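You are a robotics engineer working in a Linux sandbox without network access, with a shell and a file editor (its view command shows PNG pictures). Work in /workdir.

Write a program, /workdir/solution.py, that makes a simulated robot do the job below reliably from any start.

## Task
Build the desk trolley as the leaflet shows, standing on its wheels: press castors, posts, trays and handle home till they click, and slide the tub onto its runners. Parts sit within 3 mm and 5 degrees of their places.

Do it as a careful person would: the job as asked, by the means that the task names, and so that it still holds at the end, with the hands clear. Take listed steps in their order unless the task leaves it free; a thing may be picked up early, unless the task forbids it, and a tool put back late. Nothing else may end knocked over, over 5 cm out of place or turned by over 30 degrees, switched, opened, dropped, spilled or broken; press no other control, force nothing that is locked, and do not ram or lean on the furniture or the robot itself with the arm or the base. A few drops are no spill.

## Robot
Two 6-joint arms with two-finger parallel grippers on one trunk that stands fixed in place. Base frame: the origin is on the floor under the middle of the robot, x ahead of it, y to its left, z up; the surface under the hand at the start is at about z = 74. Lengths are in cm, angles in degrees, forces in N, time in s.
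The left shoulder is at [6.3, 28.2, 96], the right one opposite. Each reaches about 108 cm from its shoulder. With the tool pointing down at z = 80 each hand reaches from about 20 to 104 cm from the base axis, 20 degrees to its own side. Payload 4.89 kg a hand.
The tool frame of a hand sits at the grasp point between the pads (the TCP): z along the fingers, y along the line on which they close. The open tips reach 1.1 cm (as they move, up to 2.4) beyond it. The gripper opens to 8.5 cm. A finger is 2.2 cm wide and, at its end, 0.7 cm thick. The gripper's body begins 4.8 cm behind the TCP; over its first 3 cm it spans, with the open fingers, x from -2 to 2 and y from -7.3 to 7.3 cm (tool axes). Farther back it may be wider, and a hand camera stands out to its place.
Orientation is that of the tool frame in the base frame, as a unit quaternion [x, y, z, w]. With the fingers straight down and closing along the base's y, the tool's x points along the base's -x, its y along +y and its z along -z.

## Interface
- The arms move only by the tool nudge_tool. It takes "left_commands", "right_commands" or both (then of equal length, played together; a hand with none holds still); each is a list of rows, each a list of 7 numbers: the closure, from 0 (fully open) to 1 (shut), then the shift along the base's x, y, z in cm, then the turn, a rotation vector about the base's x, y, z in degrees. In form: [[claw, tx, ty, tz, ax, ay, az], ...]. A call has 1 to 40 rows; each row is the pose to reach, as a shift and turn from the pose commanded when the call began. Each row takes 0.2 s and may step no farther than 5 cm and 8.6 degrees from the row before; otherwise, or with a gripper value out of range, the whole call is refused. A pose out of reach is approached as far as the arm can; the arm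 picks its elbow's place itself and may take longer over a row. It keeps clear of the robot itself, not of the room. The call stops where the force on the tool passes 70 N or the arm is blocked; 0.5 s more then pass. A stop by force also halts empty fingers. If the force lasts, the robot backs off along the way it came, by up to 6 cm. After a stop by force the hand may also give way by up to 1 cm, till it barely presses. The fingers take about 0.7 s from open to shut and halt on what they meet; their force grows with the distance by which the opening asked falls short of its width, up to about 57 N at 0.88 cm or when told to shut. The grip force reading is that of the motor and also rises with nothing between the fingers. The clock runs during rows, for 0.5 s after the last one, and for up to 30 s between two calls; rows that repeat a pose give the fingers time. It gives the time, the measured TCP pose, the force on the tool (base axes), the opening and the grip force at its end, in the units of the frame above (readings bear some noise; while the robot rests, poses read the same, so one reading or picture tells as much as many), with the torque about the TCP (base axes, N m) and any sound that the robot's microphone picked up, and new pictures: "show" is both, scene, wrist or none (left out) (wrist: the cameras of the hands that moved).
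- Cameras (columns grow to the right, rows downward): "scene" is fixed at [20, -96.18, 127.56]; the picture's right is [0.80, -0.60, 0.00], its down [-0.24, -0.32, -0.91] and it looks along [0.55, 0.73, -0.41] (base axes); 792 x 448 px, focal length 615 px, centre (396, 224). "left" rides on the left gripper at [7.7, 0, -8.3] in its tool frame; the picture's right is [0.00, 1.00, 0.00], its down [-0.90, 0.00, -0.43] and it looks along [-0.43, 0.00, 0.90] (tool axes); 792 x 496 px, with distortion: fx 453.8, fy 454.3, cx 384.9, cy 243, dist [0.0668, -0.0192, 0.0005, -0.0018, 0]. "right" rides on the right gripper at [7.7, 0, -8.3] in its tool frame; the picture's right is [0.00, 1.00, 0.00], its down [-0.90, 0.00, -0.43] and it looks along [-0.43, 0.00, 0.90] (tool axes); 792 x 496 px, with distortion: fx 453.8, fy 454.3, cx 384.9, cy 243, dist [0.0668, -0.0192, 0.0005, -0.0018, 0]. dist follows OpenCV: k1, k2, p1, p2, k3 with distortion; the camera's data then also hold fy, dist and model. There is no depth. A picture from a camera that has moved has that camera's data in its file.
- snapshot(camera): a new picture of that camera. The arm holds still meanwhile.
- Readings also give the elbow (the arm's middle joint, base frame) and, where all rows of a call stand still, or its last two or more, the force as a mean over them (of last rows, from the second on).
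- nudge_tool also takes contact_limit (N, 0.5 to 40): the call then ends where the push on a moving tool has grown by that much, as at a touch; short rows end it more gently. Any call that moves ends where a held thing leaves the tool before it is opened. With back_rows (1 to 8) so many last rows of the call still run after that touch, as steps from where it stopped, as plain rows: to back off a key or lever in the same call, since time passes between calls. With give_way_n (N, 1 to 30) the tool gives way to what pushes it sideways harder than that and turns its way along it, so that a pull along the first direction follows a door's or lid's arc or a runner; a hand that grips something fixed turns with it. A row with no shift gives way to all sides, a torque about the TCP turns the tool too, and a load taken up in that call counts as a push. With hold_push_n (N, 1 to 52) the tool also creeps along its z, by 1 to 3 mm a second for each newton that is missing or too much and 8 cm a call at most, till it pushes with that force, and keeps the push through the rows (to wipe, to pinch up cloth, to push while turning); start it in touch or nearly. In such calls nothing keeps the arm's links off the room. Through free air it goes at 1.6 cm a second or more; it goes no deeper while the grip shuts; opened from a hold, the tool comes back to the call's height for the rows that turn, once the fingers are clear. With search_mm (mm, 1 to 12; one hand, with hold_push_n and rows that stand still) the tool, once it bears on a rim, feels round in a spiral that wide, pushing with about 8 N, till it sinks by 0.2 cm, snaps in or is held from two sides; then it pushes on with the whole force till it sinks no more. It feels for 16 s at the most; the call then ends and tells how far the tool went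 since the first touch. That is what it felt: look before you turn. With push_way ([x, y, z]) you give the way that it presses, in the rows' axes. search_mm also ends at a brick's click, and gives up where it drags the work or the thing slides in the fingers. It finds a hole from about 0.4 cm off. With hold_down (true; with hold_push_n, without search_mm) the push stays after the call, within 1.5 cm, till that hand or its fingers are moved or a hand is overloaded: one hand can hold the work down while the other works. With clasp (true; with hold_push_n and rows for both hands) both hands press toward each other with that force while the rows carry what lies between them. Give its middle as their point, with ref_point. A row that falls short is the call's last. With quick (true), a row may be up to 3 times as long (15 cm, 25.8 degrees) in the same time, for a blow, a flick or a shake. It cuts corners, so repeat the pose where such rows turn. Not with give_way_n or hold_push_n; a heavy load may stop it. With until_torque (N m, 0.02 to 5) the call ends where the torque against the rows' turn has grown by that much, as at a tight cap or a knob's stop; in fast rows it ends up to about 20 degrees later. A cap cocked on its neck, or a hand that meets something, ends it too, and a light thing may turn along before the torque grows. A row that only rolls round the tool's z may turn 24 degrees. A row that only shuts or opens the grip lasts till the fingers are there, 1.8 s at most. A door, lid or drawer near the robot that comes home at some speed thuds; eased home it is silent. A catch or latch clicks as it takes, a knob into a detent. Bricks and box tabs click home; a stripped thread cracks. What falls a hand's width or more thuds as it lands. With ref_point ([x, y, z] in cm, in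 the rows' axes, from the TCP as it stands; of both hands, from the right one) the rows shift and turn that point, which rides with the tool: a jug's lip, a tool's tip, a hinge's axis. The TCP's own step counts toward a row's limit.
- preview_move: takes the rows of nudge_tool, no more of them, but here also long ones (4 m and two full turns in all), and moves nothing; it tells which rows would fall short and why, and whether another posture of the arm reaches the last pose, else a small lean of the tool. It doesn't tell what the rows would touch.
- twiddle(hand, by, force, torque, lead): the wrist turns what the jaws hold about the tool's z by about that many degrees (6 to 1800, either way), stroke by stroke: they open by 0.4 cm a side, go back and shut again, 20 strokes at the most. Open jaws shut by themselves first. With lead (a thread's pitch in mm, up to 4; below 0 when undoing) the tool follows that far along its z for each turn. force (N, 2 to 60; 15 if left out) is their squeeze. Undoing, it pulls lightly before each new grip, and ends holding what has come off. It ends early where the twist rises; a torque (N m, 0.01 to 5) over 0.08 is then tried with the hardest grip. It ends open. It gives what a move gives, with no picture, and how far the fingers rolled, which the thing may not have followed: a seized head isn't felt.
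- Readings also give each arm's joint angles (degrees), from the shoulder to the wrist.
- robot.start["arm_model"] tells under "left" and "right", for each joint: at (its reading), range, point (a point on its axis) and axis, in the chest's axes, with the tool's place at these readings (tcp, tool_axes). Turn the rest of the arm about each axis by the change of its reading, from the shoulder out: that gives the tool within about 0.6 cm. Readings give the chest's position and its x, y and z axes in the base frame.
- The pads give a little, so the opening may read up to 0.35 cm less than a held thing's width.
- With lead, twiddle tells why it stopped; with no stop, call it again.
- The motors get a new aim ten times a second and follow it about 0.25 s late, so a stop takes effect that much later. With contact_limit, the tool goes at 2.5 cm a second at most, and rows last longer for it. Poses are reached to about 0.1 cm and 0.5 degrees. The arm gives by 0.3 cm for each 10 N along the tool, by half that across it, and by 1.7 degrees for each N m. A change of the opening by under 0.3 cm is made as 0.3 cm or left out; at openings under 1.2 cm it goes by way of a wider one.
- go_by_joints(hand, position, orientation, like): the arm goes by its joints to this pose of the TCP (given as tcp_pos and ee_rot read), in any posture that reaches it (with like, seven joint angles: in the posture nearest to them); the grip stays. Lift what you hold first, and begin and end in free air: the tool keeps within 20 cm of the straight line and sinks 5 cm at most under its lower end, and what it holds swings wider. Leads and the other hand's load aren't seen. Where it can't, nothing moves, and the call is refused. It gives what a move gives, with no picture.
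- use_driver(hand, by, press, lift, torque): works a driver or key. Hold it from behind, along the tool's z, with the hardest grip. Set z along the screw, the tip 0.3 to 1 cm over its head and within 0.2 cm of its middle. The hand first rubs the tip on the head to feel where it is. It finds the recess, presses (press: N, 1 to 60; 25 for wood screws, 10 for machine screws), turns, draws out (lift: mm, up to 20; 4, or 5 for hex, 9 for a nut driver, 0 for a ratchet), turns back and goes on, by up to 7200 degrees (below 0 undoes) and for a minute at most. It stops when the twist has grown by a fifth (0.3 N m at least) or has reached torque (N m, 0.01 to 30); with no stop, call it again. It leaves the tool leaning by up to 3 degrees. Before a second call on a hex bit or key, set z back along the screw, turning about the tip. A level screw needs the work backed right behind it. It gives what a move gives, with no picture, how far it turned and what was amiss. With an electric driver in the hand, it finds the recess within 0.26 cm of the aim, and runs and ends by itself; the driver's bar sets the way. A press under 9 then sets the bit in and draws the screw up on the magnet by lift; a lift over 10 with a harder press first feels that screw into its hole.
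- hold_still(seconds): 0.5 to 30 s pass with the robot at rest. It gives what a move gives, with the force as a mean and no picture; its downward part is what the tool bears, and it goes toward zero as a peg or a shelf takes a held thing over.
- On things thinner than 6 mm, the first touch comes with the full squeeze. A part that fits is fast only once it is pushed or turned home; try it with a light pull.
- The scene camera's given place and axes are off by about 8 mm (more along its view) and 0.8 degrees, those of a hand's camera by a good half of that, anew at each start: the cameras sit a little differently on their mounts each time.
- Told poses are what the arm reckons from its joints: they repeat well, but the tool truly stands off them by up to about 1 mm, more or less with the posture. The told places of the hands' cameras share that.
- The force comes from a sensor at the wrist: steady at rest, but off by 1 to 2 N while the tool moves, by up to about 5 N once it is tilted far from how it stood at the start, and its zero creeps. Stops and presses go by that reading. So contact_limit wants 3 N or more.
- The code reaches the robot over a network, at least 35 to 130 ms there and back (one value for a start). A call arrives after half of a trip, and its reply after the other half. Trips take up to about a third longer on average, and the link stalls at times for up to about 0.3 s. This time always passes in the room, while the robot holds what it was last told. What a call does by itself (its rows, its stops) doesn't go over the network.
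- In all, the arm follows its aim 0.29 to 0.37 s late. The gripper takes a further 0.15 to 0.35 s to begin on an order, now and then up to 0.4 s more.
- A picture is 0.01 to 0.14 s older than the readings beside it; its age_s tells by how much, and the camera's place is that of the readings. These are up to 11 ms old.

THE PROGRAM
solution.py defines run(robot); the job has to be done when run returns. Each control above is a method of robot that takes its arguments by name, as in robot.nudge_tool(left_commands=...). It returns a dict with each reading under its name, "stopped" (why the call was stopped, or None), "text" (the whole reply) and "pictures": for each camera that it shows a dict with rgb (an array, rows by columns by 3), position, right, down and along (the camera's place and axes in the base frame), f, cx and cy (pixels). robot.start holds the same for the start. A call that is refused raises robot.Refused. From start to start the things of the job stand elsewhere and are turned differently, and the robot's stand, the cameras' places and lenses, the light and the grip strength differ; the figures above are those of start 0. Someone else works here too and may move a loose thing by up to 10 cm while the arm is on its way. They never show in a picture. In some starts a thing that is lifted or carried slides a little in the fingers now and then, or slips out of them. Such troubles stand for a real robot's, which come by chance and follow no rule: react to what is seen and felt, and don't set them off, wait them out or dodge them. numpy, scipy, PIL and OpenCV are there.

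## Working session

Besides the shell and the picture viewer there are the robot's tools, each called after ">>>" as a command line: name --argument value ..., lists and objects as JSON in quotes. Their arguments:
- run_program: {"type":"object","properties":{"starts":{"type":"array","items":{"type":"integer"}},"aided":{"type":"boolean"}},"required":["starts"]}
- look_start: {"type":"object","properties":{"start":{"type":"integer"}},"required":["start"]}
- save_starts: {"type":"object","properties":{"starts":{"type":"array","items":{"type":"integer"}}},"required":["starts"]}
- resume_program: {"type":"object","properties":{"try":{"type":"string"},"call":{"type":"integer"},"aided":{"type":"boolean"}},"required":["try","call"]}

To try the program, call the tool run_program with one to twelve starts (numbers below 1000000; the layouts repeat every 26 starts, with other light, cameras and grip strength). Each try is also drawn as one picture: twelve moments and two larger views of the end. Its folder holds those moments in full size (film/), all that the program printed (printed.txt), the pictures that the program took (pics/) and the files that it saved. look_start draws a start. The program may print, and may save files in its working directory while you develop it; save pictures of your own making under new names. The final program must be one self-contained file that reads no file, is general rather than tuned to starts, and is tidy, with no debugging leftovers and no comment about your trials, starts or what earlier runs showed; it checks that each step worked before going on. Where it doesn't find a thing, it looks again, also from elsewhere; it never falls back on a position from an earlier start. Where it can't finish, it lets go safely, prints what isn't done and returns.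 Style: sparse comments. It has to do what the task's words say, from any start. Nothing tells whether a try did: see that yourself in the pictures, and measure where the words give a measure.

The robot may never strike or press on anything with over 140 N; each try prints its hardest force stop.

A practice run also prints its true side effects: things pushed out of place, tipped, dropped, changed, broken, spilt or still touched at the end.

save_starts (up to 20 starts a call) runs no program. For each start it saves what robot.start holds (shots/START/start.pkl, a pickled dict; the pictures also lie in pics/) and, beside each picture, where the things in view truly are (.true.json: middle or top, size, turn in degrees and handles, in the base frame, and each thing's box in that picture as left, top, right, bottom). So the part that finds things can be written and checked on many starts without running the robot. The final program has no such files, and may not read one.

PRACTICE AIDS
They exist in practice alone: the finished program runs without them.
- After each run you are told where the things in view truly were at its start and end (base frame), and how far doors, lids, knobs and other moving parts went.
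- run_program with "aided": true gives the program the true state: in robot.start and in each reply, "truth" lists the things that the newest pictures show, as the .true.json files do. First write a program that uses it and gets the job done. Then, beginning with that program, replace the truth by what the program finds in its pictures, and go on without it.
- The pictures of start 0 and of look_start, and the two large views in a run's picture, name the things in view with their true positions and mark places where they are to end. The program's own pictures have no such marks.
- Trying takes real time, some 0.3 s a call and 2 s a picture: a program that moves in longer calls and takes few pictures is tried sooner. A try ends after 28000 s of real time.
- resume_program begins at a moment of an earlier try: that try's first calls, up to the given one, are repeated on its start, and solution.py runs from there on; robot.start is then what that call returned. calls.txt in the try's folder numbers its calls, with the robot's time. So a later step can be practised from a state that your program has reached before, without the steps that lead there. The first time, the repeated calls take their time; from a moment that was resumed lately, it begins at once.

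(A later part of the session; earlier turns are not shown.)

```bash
s=s.replace('''        for x, y, z in ((6.61, 6.2, TUB_RIM), (6.61, 6.2, TUB_RIM - 0.17), (5.68, 5.63, TUB_RIM)):''','''        for x, y, z in ((6.61, 6.2, TUB_RIM), (6.61, 6.2, TUB_RIM - 0.17), (5.68, 5.63, TUB_RIM)):''')
s=s.replace('''LEG = np.array(''','''def about_axle(degrees):
    return swung(np.eye(4), turn(Y, degrees), AXLE)


LEG = np.array(''')
open(p,'w').write(s)
p='/workdir/src/f_robot.py'; s=open(p).read()
s=s.replace("balls = hand_balls(arm.gap if width is None else width)","balls = filling(hand_shape(arm.gap if width is None else width), 0.3)")
open(p,'w').write(s)
p='/workdir/src/d_vision.py'; s=open(p).read()
s=s.replace('''    def __init__(self, camera):
        self.camera = camera
        self.basis = np.diag([0.6, 0.6, 1.0] + [np.radians(0.7)] * 3)''','''    def __init__(self, camera, shifts=(0.6, 0.6, 1.0), degrees=0.7):
        self.camera = camera
        self.basis = np.diag([*shifts] + [np.radians(degrees)] * 3)''')
open(p,'w').write(s)
E
cat > src/h_look.py <<'E'
# ---------------------------------------------------------------- taking stock

KIT = {"castor": 4, "post": 8, "shelf": 1, "top": 1, "handle": 1, "tub": 1}
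SHAPES = {"castor": castor_shape(), "post": post_shape(), "shelf": tray_shape("shelf"), "top": tray_shape("top"),
          "handle": handle_shape(), "tub": tub_shape()}
STANDING = [0.5, 0.5, 0.08, 0.1, 0.1, 2]


def new_part(name, T=None):
    return Thing(name, SHAPES[name], T, (BLACK, GREY) if name == "castor" else (CREAM,))


class Looker(Mover):
    """Keeps track of the loose parts, and of the trolley, whose axes are those of its base."""

    def __init__(self, robot):
        super().__init__(robot)
        self.trolley = Thing("base", tray_shape("base"))
        self.wanted = dict(KIT)
        self.table = self.leaflet = None
        self.holders = []

    def parts(self, *names):
        return [thing for thing in self.things if thing.name in (names or KIT)]

    @property
    def upright(self):
        return self.trolley.T[2, 2] > 0

    def levelled(self, T):
        """The trolley's pose as it must be on the table: on its wheels, or on its rim."""
        level = flat(*T[:2, 3], TABLE + WHEELS_HIGH, heading(T[:3, 0]))
        return level if T[2, 2] > 0 else shifted(level, (RIM - WHEELS_HIGH) * Z) @ UPSIDE_DOWN

    def sweep(self, scatter=0.0):
        """Pictures of the whole table from above."""
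        views = []
        for arm, ys in ((self.right, (-8, -32, -56)), (self.left, (-6, 14, 34))):
            self.park(self.other(arm))
            self.spread(arm, OPEN)
            for x, y, pitch in [(70, y, 4) for y in ys] + [(97, y, 24) for y in ys[::-1]]:
                point = (x, y, TABLE) + scatter * self.random.uniform(-1, 1, 3)
                poses = [self.drawn_in(arm, sighting(point, distance, 0.5 * arm.bearing(point), pitch))
                         for distance in (44, 49, 54)]
                free = self.clearance(arm, poses) > 1.5
                if free.any():
                    self.travel(arm, poses[int(free.argmax())])
                    views.append(self.look(arm))
        return views

    def circle(self, arm, point):
        """Pictures of one spot from many sides, with the hand rolled both ways."""
        views = []
        for distance, yaw, pitch, roll in ((30, 0, 15, 0), (29, 0, 20, 85), (27, 40, 42, 0), (23, 0, 40, 0),
                                           (27, -40, 42, 0), (29, 0, 20, -85), (25, 0, 0, 0)):
            poses = [sighting(point, distance + back, arm.bearing(point) + yaw, pitch + more, roll)
                     for back in (0, 4, 8) for more in (0, 8, 16, 24)]
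            free = self.clearance(arm, poses) > 1.5
            if free.any():
                self.travel(arm, poses[int(free.argmax())])
                views.append(self.look(arm))
        return views

    def calibrate(self):
        """Finds how the hand cameras sit on their mounts, from pictures of the trays."""
        room = Thing("room", Shape().box((45, -95, 60), (130, 70, 86), 0).box((90, -50, 60), (130, 35, 90), 0)
                     .box((96, -50, 60), (130, 35, 102), 0), np.eye(4))
        self.things = [room]
        trays = [self.trolley, new_part("shelf"), new_part("top")]
        for scatter in (0, 4, 4):
            wide = self.sweep(scatter)
            found = find_trays(wide, trays, most_views=1)
            if found:
                break
        else:
            raise Trouble("the three trays are not in view")
        for tray, fit in zip(trays, found):
            tray.T = fit.T
        room.reshape(Shape().box((45, -95, 60), (130, 70, 85), 0))
        self.things = [room, find_table(wide)[1]]
        close = []
        for arm in (self.left, self.right):
            self.park(self.other(arm))
            close += self.circle(arm, self.trolley.middle)
        self.align_cameras(trays, wide, close)
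        self.table, self.leaflet = find_table(wide)
        self.things = [self.table, self.leaflet] + trays
        self.take_stock(wide + close)

    def align_cameras(self, trays, wide, close):
        mounts = [Mount(arm.camera) for arm in self.arms]
        fits = [tray.fit([1, 1, 0.02, 0.05, 0.05, 3]) for tray in trays]
        for fit, tray in zip(fits, trays):
            fit.views = wide + close if tray is self.trolley else best_views(wide, tray, 4)
        adjust(wide + close, fits, ((30, True), (22, True)) + COARSE + FINE[2:], mounts)
        for fit, tray in zip(fits, trays):
            tray.T = fit.T
        if fits[0].score < TRUSTED:
            raise Trouble("the cameras don't agree on the base")

    def find_trolley(self, views):
        trolley = self.trolley
        trolley.T = self.levelled(trolley.T)
        if confirm(views, trolley, STANDING):
            return
        tiers = 2 - self.wanted["shelf"] - self.wanted["top"]
        best = None
        for side in (np.eye(4), UPSIDE_DOWN)[:1 + (self.wanted["post"] == KIT["post"])]:
            height = self.levelled(side)[2, 3] - TABLE + (2.2 + TIER * tiers) * (side[2, 2] > 0)
            for T in find_rectangles(views, (20.9, 13.9), height, (CREAM,), 3):
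                poses = [self.levelled(T @ flat(0, 0, 0, yaw) @ side) for yaw in (0, 180)[:1 + (tiers == 2)]]
                fit = best_fit(views, trolley, poses, LYING)
                if fit.score > (best.score if best else TRUSTED):
                    best = fit
        if not best:
            raise Trouble("the trolley is not in view")
        trolley.T = best.T

    def take_stock(self, views):
        """Checks the things that are known against the views, and seeks the parts that are missing."""
        self.find_trolley(views)
        for thing in self.holders + self.parts():
            if not confirm(views, thing, LYING if thing in self.holders else LOOSE, bodies(self.things, thing)):
                self.things.remove(thing)
        self.holders = [thing for thing in self.holders if thing in self.things]
        missing = lambda name: self.wanted[name] - len(self.parts(name))
        known = lambda: self.things[1:]
        trays = [new_part(name) for name in ("shelf", "top") if missing(name)]
        for tray, fit in zip(trays, find_trays(views, trays, known()) if trays else ()):
            self.note(tray.name, fit)
        if missing("tub"):
            self.note("tub", find_tub(views, new_part("tub"), known()))
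        for size in BLOCKS:
            if all(holder.size != size for holder in self.holders):
                found = find_block(views, size, known())
                self.holders += found
                self.things += found
                if found and size == BLOCKS[0]:
                    self.things += find_racked_posts(views, found[0], known())[:max(missing("post"), 0)]
        free = open_table(self.table, self.leaflet)
        for name in ("handle", "post"):
            while missing(name) > 0 and self.note(name, find_slender(views, new_part(name), known(), free)):
                pass
        if missing("castor") > 0:
            self.things += find_castors(views, known(), free, missing("castor"))

    def note(self, name, fit):
        if fit and fit.score > TRUSTED:
            self.things.append(new_part(name, fit.T))
            return True

    def watch(self, arm, P, but=None, eyes=(), pitches=(38, 52, 64, 75), distances=(23, 29, 36)):
        """A picture with the points in sight, taken from another side than the eyes."""
        centre = P.mean(0)
        poses = np.array([sighting(centre, distance, arm.bearing(centre) + yaw, pitch)
                          for distance in distances for pitch in pitches for yaw in range(-105, 106, 15)])
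        lenses = (poses @ LENS)[:, :3, 3]
        cost = arm.strain(poses) + np.linalg.norm(lenses - centre, axis=1) / 20
        cost += np.linalg.norm(poses[:, :3, 3] - arm.T[:3, 3], axis=1) / 80
        for eye in eyes:
            cost += 1.5 * (unit(lenses - centre) @ unit(eye - centre)) ** 2
        other = self.other(arm)
        things = self.around(arm, [] if other.grasp else [other])
        screens = [(inv(thing.T), thing) for thing in things if thing is not but and thing is not self.table]
        best = np.inf, None
        for k in np.argsort(cost):
            if cost[k] >= best[0]:
                break
            hidden = np.zeros(len(P), bool)
            for back, thing in screens:
                eye, Q = apply(back, lenses[k]), apply(back, P)
                if thing.crate.hides(eye, Q).any():
                    hidden |= thing.shape.hides(eye, Q)
            if cost[k] + 3 * hidden.mean() < best[0] and self.clearance(arm, poses[[k]], things, care=4)[0] > 3:
                best = cost[k] + 3 * hidden.mean(), poses[k]
        if best[1] is None:
            raise Trouble("there is no free place to look from")
        self.travel(arm, best[1])
        return self.look(arm)

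    def nearer(self, thing):
        return min(self.arms, key=lambda arm: math.dist(arm.shoulder, thing.middle))

    def inspect(self, thing):
        """Finds from close by how a small part lies."""
        arm, views = self.nearer(thing), []
        for pitches in ((10, 25, 40), (45, 58), (45, 58)):
            views.append(self.watch(arm, apply(thing.T, thing.core), thing, [view.eye for view in views], pitches,
                                    (19, 24, 31) if thing.name == "castor" else (23, 29, 36)))
        rest = [other for other in self.things[1:] if other is not thing]
        if thing.name != "castor" and confirm(views, thing, LOOSE, bodies(rest)):
            return
        fit = fit_loose(views, thing, thing.middle[:2], 1.5, rest)
        thing.T = fit.T
        if not confirm(views, thing, LOOSE, bodies(rest), FINE):
            raise Trouble(f"the {thing.name} is not where it was")

    def locate_trolley(self, arm):
        self.trolley.T = self.levelled(self.trolley.T)
        corners = apply(self.trolley.T, CORNERS)
        view = self.watch(arm, corners, self.trolley, pitches=(15, 28, 40), distances=(29, 34, 40))
        if not confirm([view], self.trolley, STANDING, bodies(self.things, self.trolley)):
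            raise Trouble("the trolley is not where it was")
E
python3 - <<'E'
p='/workdir/src/g_find.py'; s=open(p).read()
a=s.index('def find_blocks('); b=s.index('def find_racked_posts(')
s=s[:a]+'''def find_block(views, size, known):
    """One of the wooden holders that the small parts came in, as a list."""
    x, y, z = size
    for T in find_rectangles(views, (x, y), z, (WOOD,), 1, known, (BLACK, CREAM)):
        block = Thing("holder", Shape().box((-x / 2, -y / 2, 0), (x / 2, y / 2, z)), T, (WOOD,))
        block.T = best_fit(views, block, [T, T @ flat(0, 0, 0, 90)][:1 + (x < 1.3 * y)], LYING, bodies(known), 5).T
        block.size = size
        return [block]
    return []


'''+s[b:]
open(p,'w').write(s)
E
cat > src/i_grasp.py <<'E'
# ---------------------------------------------------------------- taking hold

class Grasp:
    """A tool pose in a part's axes. A castor held by its wheel swings, so it has other such poses later."""

    def __init__(self, T, width, opening, cost=0.0, later=None):
        self.T, self.width, self.opening, self.cost = T, width, opening, cost
        self.swings, self.later = bool(later), later or [(0.0, T)]


def jaws(point, closing, lean, depth, way=-Z):
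    """The tool pose that has the point between its pads, depth beyond the TCP."""
    R = frame(way, closing) @ turn(Y, -lean)
    return pose(R, point - depth * R[:, 2])


def fan(point, closing, leans, depths, width, opening, cost=0.0, way=-Z, fussy=1 / 60):
    """Grasps that share a closing line; the first lean and depth are the best."""
    return [Grasp(jaws(point, side * closing, lean, depth, way), width, opening,
                  cost + fussy * abs(lean - leans[0]) + 0.4 * abs(depth - depths[0]))
            for side in (1, -1) for lean in leans for depth in depths]


def castor_grasps():
    grasps = []
    for side, depth, opening in itertools.product((Y, -Y), (1.3, 1.8, 2.3), (4.2, 3.4)):
        later = [(abs(lean - 25) / 80, jaws(AXLE, side, lean, depth)) for lean in (25, 10, 40, -10, -25)]
        grasps += [Grasp(jaws(AXLE, side, lean, depth), WHEEL_WIDTH, opening, 0.6 * depth - 0.4 * opening + 0.9, later)
                   for lean in range(0, 360, 12)]
    return grasps + fan(AXLE + 0.05 * X, X, (45, 35, 55, -35, -45, -55), (1.2, 1.7, 2.2), 3.1, 4.6, 1.0, fussy=0)


def post_grasps():
    return [grasp for spin in range(0, 180, 15) for below, cost in ((1.2, 0), (2.6, 0.5))
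            for grasp in fan((POST - below) * Z, turn(Z, spin) @ Y, (30, 20, 40, 50, 58), (0, 0.8, 1.6, 2.3), 2.0, 3.6, cost)]


def wall_grasps(point, closing, cost=0.0):
    return fan(np.array(point), closing, (10, -5, 25, -20, 35, -35, 45), (1.7, 2.1, 2.5), WALL, 3.0, cost, fussy=1 / 120)


def tray_grasps():
    long = [((x, k * (WALL_Y - WALL / 2), 1.4), Y, abs(x) / 15) for k in (1, -1) for x in (-5, -2.5, 0, 2.5, 5)]
    short = [((k * (WALL_X - WALL / 2), y, 1.4), X, 1.0) for k in (1, -1) for y in (-1.5, 0, 1.5)]
    return [grasp for spot in long + short for grasp in wall_grasps(*spot)]


def bar_grasps(rolls, leans, places, depths):
    return [grasp for roll in rolls for y in places
            for grasp in fan(BAR + y * Y, turn(Y, roll) @ X, leans, depths, 1.58, 3.4, abs(y) / 8, turn(Y, roll) @ -Z, 1 / 120)]


def handle_grasps():
    legs = [grasp for side in (np.eye(3), MIRROR)
            for grasp in fan((LEG[1] + LEG[2]) / 2 @ side, Y, range(0, 360, 15), (1.0, 1.7, 2.1, 2.4), 1.6, 3.4, 0.3, fussy=0)]
    return legs + bar_grasps(range(0, 360, 15), (0, 20, -20, 35, -35, 48, -48), (0, 2.5, -2.5), (1.0, 1.7, 2.1, 2.4))


def base_grasps():
    """Over the floor and the rim of a long side, from beside it."""
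    return [grasp for k in (1, -1) for x in (0, 2, -2)
            for grasp in fan(np.array([x, k * (WALL_Y - 1.5), RIM / 2]), Z, (0, 12, -12, 24, -24, 36, -36), (1.2, 1.7),
                             2.55, 4.6, abs(x) / 5, -k * Y)]


def touches(point, width, way=-Z):
    """The fingertips a little above a point, ready to press it."""
    return [Grasp(jaws(point - (0.7 + 1.1 * abs(np.sin(np.radians(lean)))) * way, turn(Z, spin) @ Y, lean, fingertip(width), way),
                  width, width, abs(lean) / 25) for spin in range(0, 360, 15) for lean in (0, 8, 16, 25)]


GRASPS = {"castor": castor_grasps(), "post": post_grasps(), "shelf": tray_grasps(), "top": tray_grasps(),
          "handle": handle_grasps(), "base": base_grasps(),
          "tub": [grasp for k in (1, -1) for x in (0, 2, -2) for grasp in wall_grasps((x, k * TUB_WALL, 2.4), Y, abs(x) / 6)]}
BACK = (0, 1.5, 3, 6)


def slant(poses):
    """A cost for tools that don't point down."""
    return (np.degrees(np.arccos(np.clip(-poses[:, 2, 2], -1, 1))) / 60) ** 2


Plan = collections.namedtuple("Plan", "cost arm grasp hold goal")


class Handler(Looker):
    """Takes things up and puts them down."""

    def choose(self, thing, grasps, goals=None, arms=None, extra=(), held=False):
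        """The easiest free grasp with which the thing can be set into one of the goals, given as (cost, pose)."""
        @functools.cache
        def tightness(arm, key, width, placing):
            T = np.frombuffer(key).reshape(4, 4)
            poses = [backed(T, by) for by in BACK] + [shifted(T, up * Z) for up in (1.5, 4)]
            things = self.around(arm, [self.other(arm)] + [thing] * placing) + list(extra)
            room = self.clearance(arm, poses, things, width, 1.0).min()
            return np.inf if room < 0.17 else 2 * max(0.6 - room, 0)

        key = lambda T: (T.round(3) + 0.0).tobytes()
        picks = thing.T @ np.array([grasp.T for grasp in grasps])
        options = []
        for arm in arms or self.arms:
            first = np.array([grasp.cost for grasp in grasps]) + (0 if held else arm.strain(picks) + slant(picks))
            options += [(cost, arm, k) for k, cost in enumerate(first) if cost < 5]
        best = Plan(np.inf, None, None, None, None)
        for cost, arm, k in sorted(options, key=lambda option: option[0]):
            if cost >= best.cost:
                break
            grasp, ends = grasps[k], [(0.0, grasps[k].T, None)]
            if goals:
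                ends = [(a + b, hold, j) for a, hold in grasp.later for j, (b, _) in enumerate(goals)]
                tools = np.array([goals[j][1] @ hold for _, hold, j in ends])
                more = np.array([end[0] for end in ends]) + arm.strain(tools) + slant(tools)
                ends = [(more[n], *ends[n][1:]) for n in np.argsort(more) if cost + more[n] < best.cost]
            if ends and not held:
                cost += tightness(arm, key(picks[k]), grasp.opening, False)
            for more, hold, j in ends:
                if cost + more >= best.cost:
                    break
                total = cost + more + (tightness(arm, key(goals[j][1] @ hold), grasp.opening, True) if goals else 0)
                if total < best.cost:
                    best = Plan(total, arm, grasp, hold, j)
        return best if best.arm else None

    def approach(self, arm, thing, grasp, spread):
        """Brings the open fingers round the thing, after a last look at it."""
        self.spread(arm, grasp.opening)
        self.travel(arm, backed(thing.T @ grasp.T, BACK[-1]))
        if not confirm([self.look(arm)], thing, spread, bodies(self.things, thing)):
            raise Trouble(f"the {thing.name} is not where it was")
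        other = self.other(arm)
        if other.load is thing:
            other.hold = inv(other.T) @ thing.T
        T = thing.T @ grasp.T
        if self.clearance(arm, [backed(T, by) for by in BACK], width=grasp.opening, care=1).min() < 0:
            raise Trouble(f"there is no room for the fingers at the {thing.name}")
        if not (self.settle(arm, backed(T, 4)) and self.slide(arm, T, 0.8, 6) and apart(arm.T, T)[0] < 0.3):
            self.slide(arm, backed(T, BACK[-1]))
            raise Trouble(f"the fingers didn't get to the {thing.name}")

    def seize(self, arm, thing, grasp, spread):
        self.approach(arm, thing, grasp, spread)
        arm.grasp = grasp
        self.spread(arm, 0)
        if abs(arm.width - grasp.width) > 0.2 + 0.06 * grasp.width:
            self.let_go(arm)
            raise Trouble(f"the fingers missed the {thing.name}")

    def take(self, arm, thing, grasp):
        spread = [0.3, 0.3, 0.1, 1, 1, 3] if thing.name == "castor" or self.other(arm).load else [0.4, 0.4, 0.08, 0.3, 0.3, 2]
        self.seize(arm, thing, grasp, spread)
        arm.load, arm.hold, arm.held_width = thing, inv(arm.T) @ thing.T, arm.width
        arm.lay = thing.T[:3, :3]

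    def pick(self, arm, thing, grasp):
        self.take(arm, thing, grasp)
        self.shift(arm, 4 * Z, 1.5)

    def let_go(self, arm):
        grasp, arm.grasp, arm.load = arm.grasp, None, None
        self.spread(arm, grasp.opening)
        ways = [backed(arm.aim, 6), shifted(arm.aim, 6 * Z), shifted(backed(arm.aim, 4), 4 * Z)]
        rooms = [self.clearance(arm, course(arm.side, arm.aim, T, 1.0), width=arm.gap).min() for T in ways]
        self.slide(arm, ways[int(np.argmax(np.array(rooms) + (0.2, 0, 0)))], 2.0)

    def set_down(self, arm, T):
        """Lowers the load to that pose, or till it touches, and lets go."""
        goal = T @ inv(arm.hold)
        self.travel(arm, shifted(goal, 3.5 * Z))
        self.slide(arm, goal, 0.4, 5)
        self.relax(arm)
        self.let_go(arm)

    def put_aside(self, arm, avoid=()):
        """Lays the load on a free spot of the table, the way that it lay before."""
        thing = arm.load
        lay = pose(arm.lay, -arm.lay @ np.mean(thing.bounds, 0))
        spots = [(x, y) for x in self.table.edge + np.arange(9, 34, 3.0) for y in np.arange(-48, 36, 3.0)]
        spots = sorted(spots, key=lambda xy: math.dist(xy, thing.middle[:2]))
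        things = self.things[1:] + list(avoid)
        for least in (4.0, 2.5, 1.0):
            goals = []
            for xy, yaw in itertools.product(spots, (0, 45, -45, 90, -90, 180)):
                T = resting(thing.shape, flat(*xy, 0, yaw) @ lay)
                if room_for(thing, [T], things, 5)[0] > least:
                    goals.append((abs(yaw) / 300 + math.dist(xy, thing.middle[:2]) / 60, T))
                if len(goals) == 60:
                    break
            grasp = Grasp(inv(arm.hold), arm.grasp.width, arm.grasp.opening)
            plan = goals and self.choose(thing, [grasp], goals, [arm], held=True)
            if plan:
                return self.set_down(arm, goals[plan.goal][1])
        raise Trouble(f"there is no free spot for the {thing.name}")

    def hand_over(self, giver, grasps, goals):
        """Passes the load to the other hand, in a grasp that serves one of the goals."""
        taker, thing = self.other(giver), giver.load
        plans = [self.choose(thing, [grasp], goals, [taker], held=True) for grasp in grasps]
        places = np.tile(np.eye(4), (6000, 1, 1))
        places[:, :3, :3] = Rotation.random(len(places), self.random).as_matrix()
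        places[:, :3, 3] = self.random.uniform((self.table.edge + 10, -45, 84), (self.table.edge + 22, 30, 112), (len(places), 3))
        gives = places @ inv(giver.hold)
        first = giver.strain(gives) + slant(gives) + (places[:, 2, 3] - TABLE) / 20
        options = []
        for plan in filter(None, plans):
            takes = places @ plan.grasp.T
            cost = first + plan.cost + taker.strain(takes) + slant(takes)
            options += [(cost[k], k, plan) for k in np.argsort(cost)[:150] if np.isfinite(cost[k])]
        rest = self.around(giver, [taker, thing])
        for _, k, plan in sorted(options, key=lambda option: option[0])[:1500]:
            give, take = [backed(gives[k], by) for by in BACK], [backed(places[k] @ plan.grasp.T, by) for by in BACK]
            if (self.clearance(giver, give, rest).min() > 2.5 and self.clearance(taker, take, rest, 3.4).min() > 2.5
                    and self.clearance(taker, take, giver.things(give[0], 3.4), 3.4).min() > 0.8
                    and self.clearance(giver, give, taker.things(take[0], 3.4), 3.4).min() > 0.8):
                break
        else:
            raise Trouble(f"there is no room to pass the {thing.name} on")
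        self.travel(giver, gives[k])
        self.measure(giver)
        self.take(taker, thing, plan.grasp)
        taker.lay = giver.lay
        self.let_go(giver)
        return plan

    def measure(self, arm, spot=None):
        """Finds afresh how the load sits in the hand and, with a spot on it to watch, where the trolley stands."""
        helper, thing = self.other(arm), arm.load
        P = apply(thing.T, thing.core[::1 + len(thing.core) // 12])
        P = P if spot is None else np.vstack([P, np.tile(spot, (len(P) // 2, 1))])
        self.pause()
        own = self.look(arm)
        views = [own, self.look(helper) if helper.grasp else self.watch(helper, P, thing, [own.eye])]
        swings = arm.grasp.swings
        if swings:
            thing.T = thing.T @ about_axle(arm.swing)
        pivot = AXLE if swings else apply(inv(arm.hold), 1.2 * Z)
        fits = [thing.fit([0.3, 0.06, 0.3, 1.5, 8 if swings else 4, 1.5], axes=arm.T[:3, :3], pivot=pivot)]
        if spot is not None:
            self.trolley.T = self.levelled(self.trolley.T)
            fits.append(self.trolley.fit(STANDING))
        others = bodies([other for other in self.things if other is not thing and (spot is None or other is not self.trolley)])
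        error = helper.camera.error
        adjust(views, fits, COARSE, [Mount(helper.camera, (0.1, 0.1, 0.1), 0.1)], others)
        helper.camera.error = error
        if min(fit.score for fit in fits) < TRUSTED:
            raise Trouble(f"the {thing.name} or the trolley is not where it was")
        for body, fit in zip((thing, self.trolley), fits):
            body.T = fit.T
        if swings:
            arm.swing = np.degrees(np.arctan2(-thing.T[2, 0], thing.T[2, 2]))
            thing.T = thing.T @ about_axle(-arm.swing)
        arm.hold = inv(arm.T) @ thing.T
E
cat > src/j_job.py <<'E'
# ---------------------------------------------------------------- the job

HARDEST = 52
DEPTH = 1.1
TOP = pose(None, 2 * TIER * Z)
HANDLE_SEAT = shifted(TOP, (CORNERS[0, 0], 0, RIM))
TUB_HOME = shifted(TOP, -(TUB_HANGS + TUB_RIM) * Z)


def both_ways(seat):
    return [(0.0, seat @ flat(0, 0, 0, yaw)) for yaw in (0, 180)]


class Builder(Handler):
    """Puts the trolley together. A seat is a part's pose in the trolley's axes, once it is home."""

    def goals(self, seats):
        return [(cost, self.trolley.T @ seat) for cost, seat in seats]

    def fetch(self, name, seats, grasps=None, arms=None):
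        """Takes up a loose part so that it can go into one of the seats; gives the arm and that seat."""
        grasps, goals = grasps or GRASPS[name], self.goals(seats)
        plan_for = lambda thing: self.choose(thing, grasps, goals, arms)
        if not self.parts(name):
            raise Trouble(f"no {name} is in view")
        thing = min(self.parts(name), key=lambda thing: getattr(plan_for(thing), "cost", np.inf))
        if name in SEARCHES and thing.T[2, 2] < 0.99:
            self.inspect(thing)
        plan = plan_for(thing)
        if plan:
            self.pick(plan.arm, thing, plan.grasp)
            if plan.grasp.swings:
                plan.arm.hold, plan.arm.swing = inv(plan.hold), -19.0
            return plan.arm, seats[plan.goal][1]
        plan = self.choose(thing, GRASPS[name])
        if not plan:
            raise Trouble(f"the {name} can't be gripped where it lies")
        self.pick(plan.arm, thing, plan.grasp)
        if name != "handle":
            raise Trouble(f"the {name} has to be gripped another way")
        plan = self.hand_over(plan.arm, bar_grasps((0, 20, -20, 35, -35), (0, 20, -20), (0, 1.5, -1.5), (1.0,)), goals)
        return plan.arm, seats[plan.goal][1]

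    def tool_for(self, arm, seat):
        return self.trolley.T @ seat @ inv(arm.hold)

    def bring(self, arm, seat, offset):
        """Holds the load off its seat by offset, with the load and the trolley measured there."""
        self.travel(arm, shifted(self.tool_for(arm, seat), offset + 1.2 * unit(offset)))
        for _ in range(3):
            before = self.tool_for(arm, seat)
            self.measure(arm, apply(self.trolley.T @ seat, (0, 0, 0)) + 0.3 * unit(offset))
            if not self.settle(arm, shifted(self.tool_for(arm, seat), offset), 5):
                break
            far, bent = apart(before, self.tool_for(arm, seat))
            if far < 0.5 and bent < 3:
                return
        raise Trouble(f"the {arm.load.name} didn't come to its place")

    def insert(self, arm, seat):
        """Lowers the load into its seat as far as it goes freely."""
        for _ in range(3):
            self.bring(arm, seat, (DEPTH + 1.2) * Z)
            goal, self.unloaded, self.snapped = self.tool_for(arm, seat), arm.force, False
            stops = [shifted(goal, 0.15 * Z)]
            if arm.grasp.swings:
                home = self.trolley.T @ seat
                tip = apply(home @ about_axle(arm.swing), -STEM * Z) - apply(home, -STEM * Z)
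                self.settle(arm, shifted(goal, (DEPTH + 0.4) * Z - tip))
                stops[:0] = shifted(goal, (DEPTH - 0.2) * Z - tip), shifted(goal, (DEPTH - 0.4) * Z)
            all(self.slide(arm, T, 0.3, 5) for T in stops)
            if arm.T[2, 3] - goal[2, 3] < 0.5:
                return goal
            self.shift(arm, 2 * Z)
        raise Trouble(f"the {arm.load.name} doesn't go into its place")

    def press(self, arm, floor, way=-Z):
        """Pushes on step by step till a click is heard, but not below floor; tells whether it was."""
        for _ in range(14):
            if self.snapped or (arm.force - self.unloaded)[2] > HARDEST or arm.T[2, 3] < floor:
                break
            self.shift(arm, 0.35 * way)
        self.relax(arm)
        return self.snapped

    def poke(self, thing, point):
        """Presses a point of a seated part with the shut fingertips."""
        plan = self.choose(thing, touches(point, 0.0))
        if not plan:
            raise Trouble(f"the {thing.name} can't be reached to press it")
        arm = plan.arm
        self.approach(arm, thing, plan.grasp, [0.2, 0.2, 0.05, 0.1, 0.1, 1])
        self.unloaded, self.snapped = arm.force, False
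        done = self.press(arm, arm.T[2, 3] - 1.6)
        self.shift(arm, 6 * Z)
        if not done:
            raise Trouble(f"the {thing.name} didn't click home")

    def attach(self, thing, seat):
        shape = Shape().add(self.trolley.shape, np.zeros(3))
        if thing.name == "castor":
            shape.rod(seat[:3, 3], seat[:3, 3] - (WHEELS_HIGH - STUB - 0.1) * Z, 2.4, 0, (0, 0))
        else:
            shape.add(thing.shape, seat[:3, 3])
        if thing.name == "top":
            self.trolley.T = self.trolley.T @ pose(seat[:3, :3])
        self.trolley.reshape(shape)
        self.things.remove(thing)
        self.wanted[thing.name] -= 1

    def check_seated(self, arm, thing, seat):
        """Looks whether a part that has been let go of lies in its seat."""
        P = apply(thing.T, thing.core[::1 + len(thing.core) // 12])
        views = [self.watch(self.other(arm), P, thing)]
        views.append(self.watch(arm, P, thing, [views[0].eye]))
        self.trolley.T = self.levelled(self.trolley.T)
        fits = [thing.fit([0.3, 0.3, 0.3, 4, 4, 2]), self.trolley.fit(STANDING)]
        adjust(views, fits, COARSE)
        thing.T, self.trolley.T = (fit.T for fit in fits)
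        corners = CORNERS[:2] * (0, 1, 0) if thing.name == "handle" else CORNERS
        off = np.linalg.norm(apply(thing.T, corners) - apply(self.trolley.T @ seat, corners), axis=1).max()
        if min(fit.score for fit in fits) < TRUSTED or off > 0.6:
            raise Trouble(f"the {thing.name} doesn't lie in its seat")

    def mount_castor(self, corner):
        outward = heading(np.sign(corner))
        seats = [(abs(by) / 60, flat(*corner[:2], -STUB, outward + by) @ UPSIDE_DOWN) for by in range(-165, 181, 15)]
        arm, seat = self.fetch("castor", seats)
        for _ in range(3):
            goal = self.insert(arm, seat)
            if self.press(arm, goal[2, 3] - 0.35):
                castor = arm.load
                self.let_go(arm)
                return self.attach(castor, seat)
            self.shift(arm, 3 * Z)
        raise Trouble("the castor didn't click home")

    def mount_post(self, corner, tier):
        arm, seat = self.fetch("post", [(0.0, flat(*corner[:2], tier * TIER + RIM, spin)) for spin in range(0, 360, 15)])
        post = arm.load
        done = self.press(arm, self.insert(arm, seat)[2, 3] - 0.5)
        self.let_go(arm)
        if not done:
            post.T = self.trolley.T @ seat
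            self.poke(post, POST * Z)
        self.attach(post, seat)

    def mount_tray(self, name, tier):
        arm, seat = self.fetch(name, both_ways(pose(None, tier * TIER * Z)))
        tray = arm.load
        self.insert(arm, seat)
        self.relax(arm)
        self.let_go(arm)
        self.check_seated(arm, tray, seat)
        self.poke(tray, FLOOR * Z)
        self.attach(tray, seat)

    def steady(self, arm, avoid):
        """Takes hold of the trolley's top, clear of what the other arm is going to do."""
        grasps = wall_grasps((WALL / 2 - WALL_X, 0, 2 * TIER + 1.4), X)
        if not self.wanted["handle"]:
            grasps += [Grasp(HANDLE_SEAT @ grasp.T, grasp.width, grasp.opening, grasp.cost)
                       for grasp in bar_grasps((0, 20, 35), (0, 20, -20), (0,), (1.0,))]
        plan = self.choose(self.trolley, grasps, arms=[arm], extra=avoid)
        if not plan:
            raise Trouble("the trolley can't be held")
        self.seize(arm, self.trolley, plan.grasp, STANDING)

    def mount_handle(self):
        direct = [grasp for grasp in GRASPS["handle"] if grasp.T[2, 2] < -0.55]
        arm, seat = self.fetch("handle", [(0.0, HANDLE_SEAT)], direct)
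        handle = arm.load
        self.insert(arm, seat)
        self.relax(arm)
        self.let_go(arm)
        self.check_seated(arm, handle, seat)
        outward = self.trolley.T[:3, 0]
        arm = self.left if outward[1] > 0 else self.right
        for inward in (0.4, 0.25, 0.55):
            plan = self.choose(handle, bar_grasps((0, 15), (10, 0, -10, 25), (0,), (1.0,)), arms=[arm])
            if not plan:
                break
            if not self.other(arm).grasp:
                self.steady(self.other(arm), arm.things(handle.T @ plan.grasp.T, 3.4))
            self.seize(arm, handle, plan.grasp, [0.3, 0.3, 0.1, 2, 2, 1])
            self.unloaded, self.snapped = arm.force, False
            start = arm.aim
            done = self.press(arm, arm.T[2, 3] - 1.0, -Z - inward * outward)
            self.slide(arm, start)
            self.let_go(arm)
            if done:
                self.let_go(self.other(arm))
                return self.attach(handle, seat)
        raise Trouble("the handle didn't click home")

    def mount_tub(self):
        out = Y * -np.sign(self.trolley.T[0, 1])
        arm, seat = self.fetch("tub", both_ways(shifted(TUB_HOME, 5.2 * out + 0.25 * Z)))
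        tub, holder = arm.load, self.other(arm)
        away = lambda by: by * self.trolley.T[:3, :3] @ out
        self.bring(arm, seat, away(10))
        self.steady(holder, arm.things(self.tool_for(arm, seat), 3.0) + arm.things())
        for _ in range(3):
            self.bring(arm, seat, away(8.3))
            goal = self.tool_for(arm, seat)
            if self.slide(arm, shifted(goal, away(6)), 0.3, 5) and self.slide(arm, goal, 0.8, 8):
                break
            self.slide(arm, shifted(goal, away(9)), 1.0)
        else:
            raise Trouble("the tub doesn't go onto its runners")
        self.shift(arm, -0.3 * Z)
        arm.grasp = Grasp(arm.grasp.T, WALL, 1.8)
        self.let_go(arm)
        self.pushing = arm, tub, out

    def push_tub(self):
        arm, tub, out = self.pushing
        for _ in range(4):
            short = apply(inv(self.trolley.T), tub.middle) @ out
            if abs(short) < 0.14:
                break
            tips = [TUB_HOME @ jaws((TUB_WALL + short + 1.2) * out + 1.6 * Z, X * side, lean * side * out[1], 0)
                    for lean in (40, 50, 30) for side in (1, -1)]
            break

    def sites(self):
        """Places for the trolley to be built on."""
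        y = self.trolley.T[1, 3]
        sites = [(abs(dx - 13) / 10 + abs(dy) / 20 + abs(yaw) / 25, flat(self.table.edge + dx, y + dy, TABLE + WHEELS_HIGH, end + yaw))
                 for dx in (11.5, 13, 15) for dy in (0, -3, 3, -6, 6, -10, 10) for yaw in (0, 10, -10, 20, -20) for end in (90, -90)]
        room = room_for(self.trolley, [T for _, T in sites], self.things[1:])
        return [(cost + (3 - gap) / 3, T) for (cost, T), gap in zip(sites, room) if gap > 0.8]

    def way_to_edge(self, things):
        """The freest way for the base to where a long side overhangs the table's edge."""
        start, ways = self.trolley.T, []
        square = turn(Z, -wrap(heading(start[:3, 0]) - 90, 180)) @ start[:3, :3]
        for dy, first in itertools.product((0, 1, -1, 2, -2, 4, -4, 6, -6, 9, -9), (0, 0.5, 1)):
            end = pose(square, (self.table.edge + WALL_Y - 3.5, start[1, 3] + dy, start[2, 3]))
            via = pose(square, start[:3, 3] + first * dy * Y)
            path = [T for a, b in ((start, via), (via, end)) for T in straight(a, b, 1.0)]
            ways.append((min(room_for(self.trolley, path[1:], things).min(), 1.5) - abs(dy) / 40, path))
        return max(ways, key=lambda way: way[0])

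    def drag_to_edge(self):
        room, path = self.way_to_edge(self.things[1:])
        if room < 0.4:
            for part in self.parts("handle", "post"):
                if room_for(self.trolley, path, [part]).min() < 1:
                    self.clear_away(part)
            path = self.way_to_edge(self.things[1:])[1]
        plan = self.choose(self.trolley, touches(np.zeros(3), 6.0, Z), [(0.0, path[-1])])
        if not plan:
            raise Trouble("the base can't be reached to move it")
        arm = plan.arm
        self.approach(arm, self.trolley, plan.grasp, STANDING)
        self.unloaded = arm.force
        for _ in range(8):
            if (arm.force - self.unloaded)[2] < 7:
                self.shift(arm, -0.25 * Z if (arm.force - self.unloaded)[2] > 2 else -0.4 * Z)
        hold = inv(self.trolley.T) @ arm.aim
        path = self.way_to_edge(self.things[1:])[1]
        self.follow(arm, [T @ hold for T in path + path[-1:]])
        self.trolley.T = arm.aim @ inv(hold)
        self.shift(arm, 7 * Z)
        self.locate_trolley(arm)

    def clear_away(self, part):
        self.inspect(part)
        plan = self.choose(part, GRASPS[part.name])
        if plan:
            x, y = self.trolley.T[:2, 3]
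            lane = Thing("lane", Shape().box((self.table.edge, y - 13, TABLE), (x + 7, y + 13, TABLE + 9)), np.eye(4))
            self.pick(plan.arm, part, plan.grasp)
            self.put_aside(plan.arm, [lane])

    def turn_over(self):
        """Stands the base on its wheels."""
        for _ in range(4):
            if self.upright:
                return
            sites = self.sites()
            plan = sites and self.choose(self.trolley, GRASPS["base"], sites)
            if not plan:
                self.drag_to_edge()
                continue
            arm = plan.arm
            self.pick(arm, self.trolley, plan.grasp)
            self.set_down(arm, sites[plan.goal][1])
            self.locate_trolley(arm)
        if not self.upright:
            raise Trouble("the base can't be turned over")

    def recover(self):
        """Frees the hands, and looks at everything afresh."""
        for arm in self.arms:
            if arm.grasp and not arm.load:
                self.let_go(arm)
        for arm in self.arms:
            if arm.load:
                self.put_aside(arm)
        self.take_stock(self.sweep(3))

    def persist(self, step, *args):
        for left in range(5, -1, -1):
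            try:
                if left < 5:
                    self.recover()
                return step(*args)
            except Trouble as trouble:
                print(f"{trouble}; {'looking again' if left else 'giving up'}")
                if not left:
                    raise

    def far_first(self):
        return sorted(CORNERS, key=lambda corner: -math.dist(apply(self.trolley.T, corner), self.left.shoulder))

    def build(self):
        self.calibrate()
        for corner in self.far_first():
            self.persist(self.mount_castor, corner)
        self.persist(self.turn_over)
        for tier, tray in enumerate(("shelf", "top")):
            for corner in self.far_first():
                self.persist(self.mount_post, corner, tier)
            self.persist(self.mount_tray, tray, tier + 1)
        self.persist(self.mount_handle)
        self.persist(self.mount_tub)


def run(robot):
    builder = Builder(robot)
    try:
        builder.build()
    except Trouble as trouble:
        print("not finished:", trouble)
E
python3 - <<'E'
p='/workdir/src/a_geom.py'; s=open(p).read()
s=s.replace("import functools","import collections\nimport functools")
s+='''

def straight(A, B, step):
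    """Poses from after A up to B."""
    far, bent = apart(A, B)
    swing = np.radians(turn_vector(B[:3, :3] @ A[:3, :3].T))
    n = int(max(1, np.ceil(far / step), np.ceil(bent / 3)))
    return [pose(cv2.Rodrigues(t * swing)[0] @ A[:3, :3], A[:3, 3] + t * (B[:3, 3] - A[:3, 3])) for t in np.arange(1, n + 1) / n]
'''
open(p,'w').write(s)
E
cat > dev/rec.py <<'E'
import pickle, time, traceback
PICS=[]; LOG=open('log.txt','w'); CALLS=[0]
def P4(T): return '(%.2f %.2f %.2f y%.1f t%.1f)'%(*T[:3,3],heading(T[:3,0]),angle(T[:3,2],Z))
def log(*a): print(f'[{CALLS[0]} p{len(PICS)} {time.process_time():.0f}s]',*a,file=LOG,flush=True)
class Spy:
    def __init__(s,r): s.r=r; s.start=r.start; s.Refused=r.Refused
    def __getattr__(s,k):
        f=getattr(s.r,k)
        def g(**kw):
            CALLS[0]+=1; r=f(**kw); s.last=r
            if r.get('stopped'): log('   STOP',r['stopped'])
            for l in r['text'].split('\n'):
                if l.startswith('heard'): log('  ',l)
            return r
        return g
_look=Mover.look
def look(self,arm):
    v=_look(self,arm); p=dict(self.robot.last['pictures'][arm.name]); p['rgb']=cv2.imencode('.png',p['rgb'],[cv2.IMWRITE_PNG_COMPRESSION,1])[1]
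    v.n=len(PICS)
    PICS.append(dict(pic=p,cam=arm.name,T={a.name:a.T for a in self.arms},w={a.name:a.width for a in self.arms},err=arm.camera.error,things=[(t.name,t.T) for t in self.things],wanted=dict(self.wanted),call=CALLS[0],fits=[])); return v
Mover.look=look
_adjust=adjust
def adjust(views,fits,*a,**k):
    r=_adjust(views,fits,*a,**k); LAST[:]=[views,fits]; return r
LAST=[]
def keep():
    for v in LAST[0]: PICS[v.n]['fits']+=[(f.shape.__dict__,f.T,f.score) for f in LAST[1]]
    return 'pics',[v.n for v in LAST[0]],'scores',[round(f.score,2) for f in LAST[1]]
def show(x):
    if isinstance(x,Arm): return x.name
    if isinstance(x,Thing): return x.name+(P4(x.T) if x.T is not None else '')
    if isinstance(x,np.ndarray): return P4(x) if x.shape==(4,4) else str(x.round(2)) if x.size<5 else ''
    if isinstance(x,Grasp): return f'G(w{x.width:.1f} o{x.opening} c{x.cost:.2f})'
    if isinstance(x,Plan): return f'Plan({x.cost:.2f} {x.arm.name} {show(x.grasp)})'
    if isinstance(x,(str,int,bool,float,type(None),np.bool_)): return str(x)
    return ''
def traced(name,after=None,before=True):
    f=getattr(Builder,name)
    def g(self,*a,**k):
        if before: log(name,*map(show,a))
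        try: r=f(self,*a,**k)
        except Trouble as t:
            if not getattr(t,'told',0): t.told=1; log('!!',name,t,*(keep() if LAST else ()))
            raise
        if after: log('  ',name,'->',*after(self,r,*a))
        return r
    setattr(Builder,name,g)
for n in 'mount_castor mount_post mount_tray mount_handle mount_tub turn_over drag_to_edge clear_away recover put_aside hand_over steady poke set_down fetch persist'.split(): traced(n,before=n not in('fetch','persist'))
traced('take_stock',lambda s,r,*a:[show(t) for t in s.things[1:]],False)
traced('inspect',lambda s,r,t:[show(t),*keep()],False)
traced('approach',lambda s,r,arm,t,g,sp:[arm.name,show(t),show(g),'tool',P4(arm.T),*keep()],False)
traced('seize',lambda s,r,arm,*a:[arm.width],False)
traced('measure',lambda s,r,arm,*a:[show(arm.load),show(s.trolley),'hold',np.round(arm.hold[:3,3],2),'swing %.1f'%arm.swing if arm.grasp.swings else '',*keep()],False)
traced('check_seated',lambda s,r,arm,t,seat:[P4(inv(s.trolley.T@seat)@t.T),*keep()],False)
traced('locate_trolley',lambda s,r,*a:[show(s.trolley),*keep()],False)
traced('insert',lambda s,r,arm,*a:[(arm.T[:3,3]-r[:3,3]).round(2),(arm.force-s.unloaded).round(1),'tool',P4(arm.T)],False)
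_relax=Builder.relax
def relax(self,arm):
    log('   relax',P4(arm.T),(arm.force-getattr(self,'unloaded',0)).round(1),self.snapped); _relax(self,arm)
Builder.relax=relax
_run=run
def run(robot):
    try: _run(Spy(robot))
    except Exception: log(traceback.format_exc()); print(traceback.format_exc()[-600:])
    finally: log('end'); pickle.dump(PICS,open('pics.pkl','wb'))
E
dev/b.sh dev/rec.py && python3 -c "
import time;t=time.time();exec(open('solution.py').read().split('import pickle')[0]);print(time.time()-t,{k:len(v) for k,v in GRASPS.items()})"
```

```text
1.1234731674194336 {'castor': 396, 'post': 960, 'shelf': 672, 'top': 672, 'handle': 4416, 'base': 168, 'tub': 252}
```

>>> run_program --starts '[0]'

```text
start 0: the program ran to its end; ended at 1066 s after 676 calls; force stops 0; side effects: none; picture: runs/033_start0/film.png
truly, at the start (base frame, cm): desk trolley base middle [81.5, -11.5, 75.3], turned -90.0 degrees; small hanging tub middle [68.2, -46.8, 75.8], turned -91.0 degrees; small castor middle [65.5, -22.8, 74.7], turned -5.0 degrees; small castor middle [68.9, -17.8, 74.7], turned -5.0 degrees; small castor middle [84.4, -33.4, 74.7], turned 143.0 degrees; small castor middle [63.6, -16.3, 74.7], turned -46.0 degrees; short post middle [64.3, 33.3, 79.5], turned -92.0 degrees; short post middle [64.1, 28.3, 79.5], turned -92.0 degrees; short post middle [63.9, 23.3, 79.5], turned -92.0 degrees; short post middle [63.7, 18.3, 79.5], turned -92.0 degrees; desk trolley shelf middle [92.6, 27.0, 75.3], turned -26.0 degrees; desk trolley top middle [93.9, -50.8, 75.8], turned 162.0 degrees; small push handle middle [74.6, 7.1, 78.3], turned -94.0 degrees; short post middle [69.7, 33.1, 79.5], turned -92.0 degrees; short post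 middle [69.5, 28.1, 79.5], turned -92.0 degrees; short post middle [69.3, 23.1, 79.5], turned -92.0 degrees
truly, at the end (base frame, cm): desk trolley base middle [62.8, -11.3, 75.3], turned -90.0 degrees; small hanging tub middle [68.2, -46.8, 75.8], turned -91.0 degrees; small castor middle [57.1, -2.1, 77.4], turned 136.0 degrees; small castor middle [57.0, -20.5, 77.4], turned -137.0 degrees; small castor middle [68.4, -20.6, 77.5], turned -41.0 degrees; small castor middle [68.5, -2.2, 77.5], turned 52.0 degrees; short post middle [64.3, 33.3, 79.5], turned -92.0 degrees; short post middle [64.1, 28.3, 79.5], turned -92.0 degrees; short post middle [63.9, 23.3, 79.5], turned -92.0 degrees; short post middle [63.7, 18.3, 79.5], turned -92.0 degrees; desk trolley shelf middle [92.6, 27.0, 75.3], turned -26.0 degrees; desk trolley top middle [93.9, -50.8, 75.8], turned 162.0 degrees; small push handle middle [74.6, 7.1, 78.3], turned -94.0 degrees; short post middle [69.7, 33.1, 79.5], turned -92.0 degrees; short post middle [69.5, 28.1, 79.5], turned -92.0 degrees; short post middle [69.3, 23.1, 79.5], turned -92.0 degrees
the base can't be turned over; looking again
the base can't be turned over; looking again
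the base can't be turned over; looking again
the base can't be turned over; looking again
the base can't be turned over; looking again
the base can't be turned over; giving up
not finished: the base can't be turned over
```

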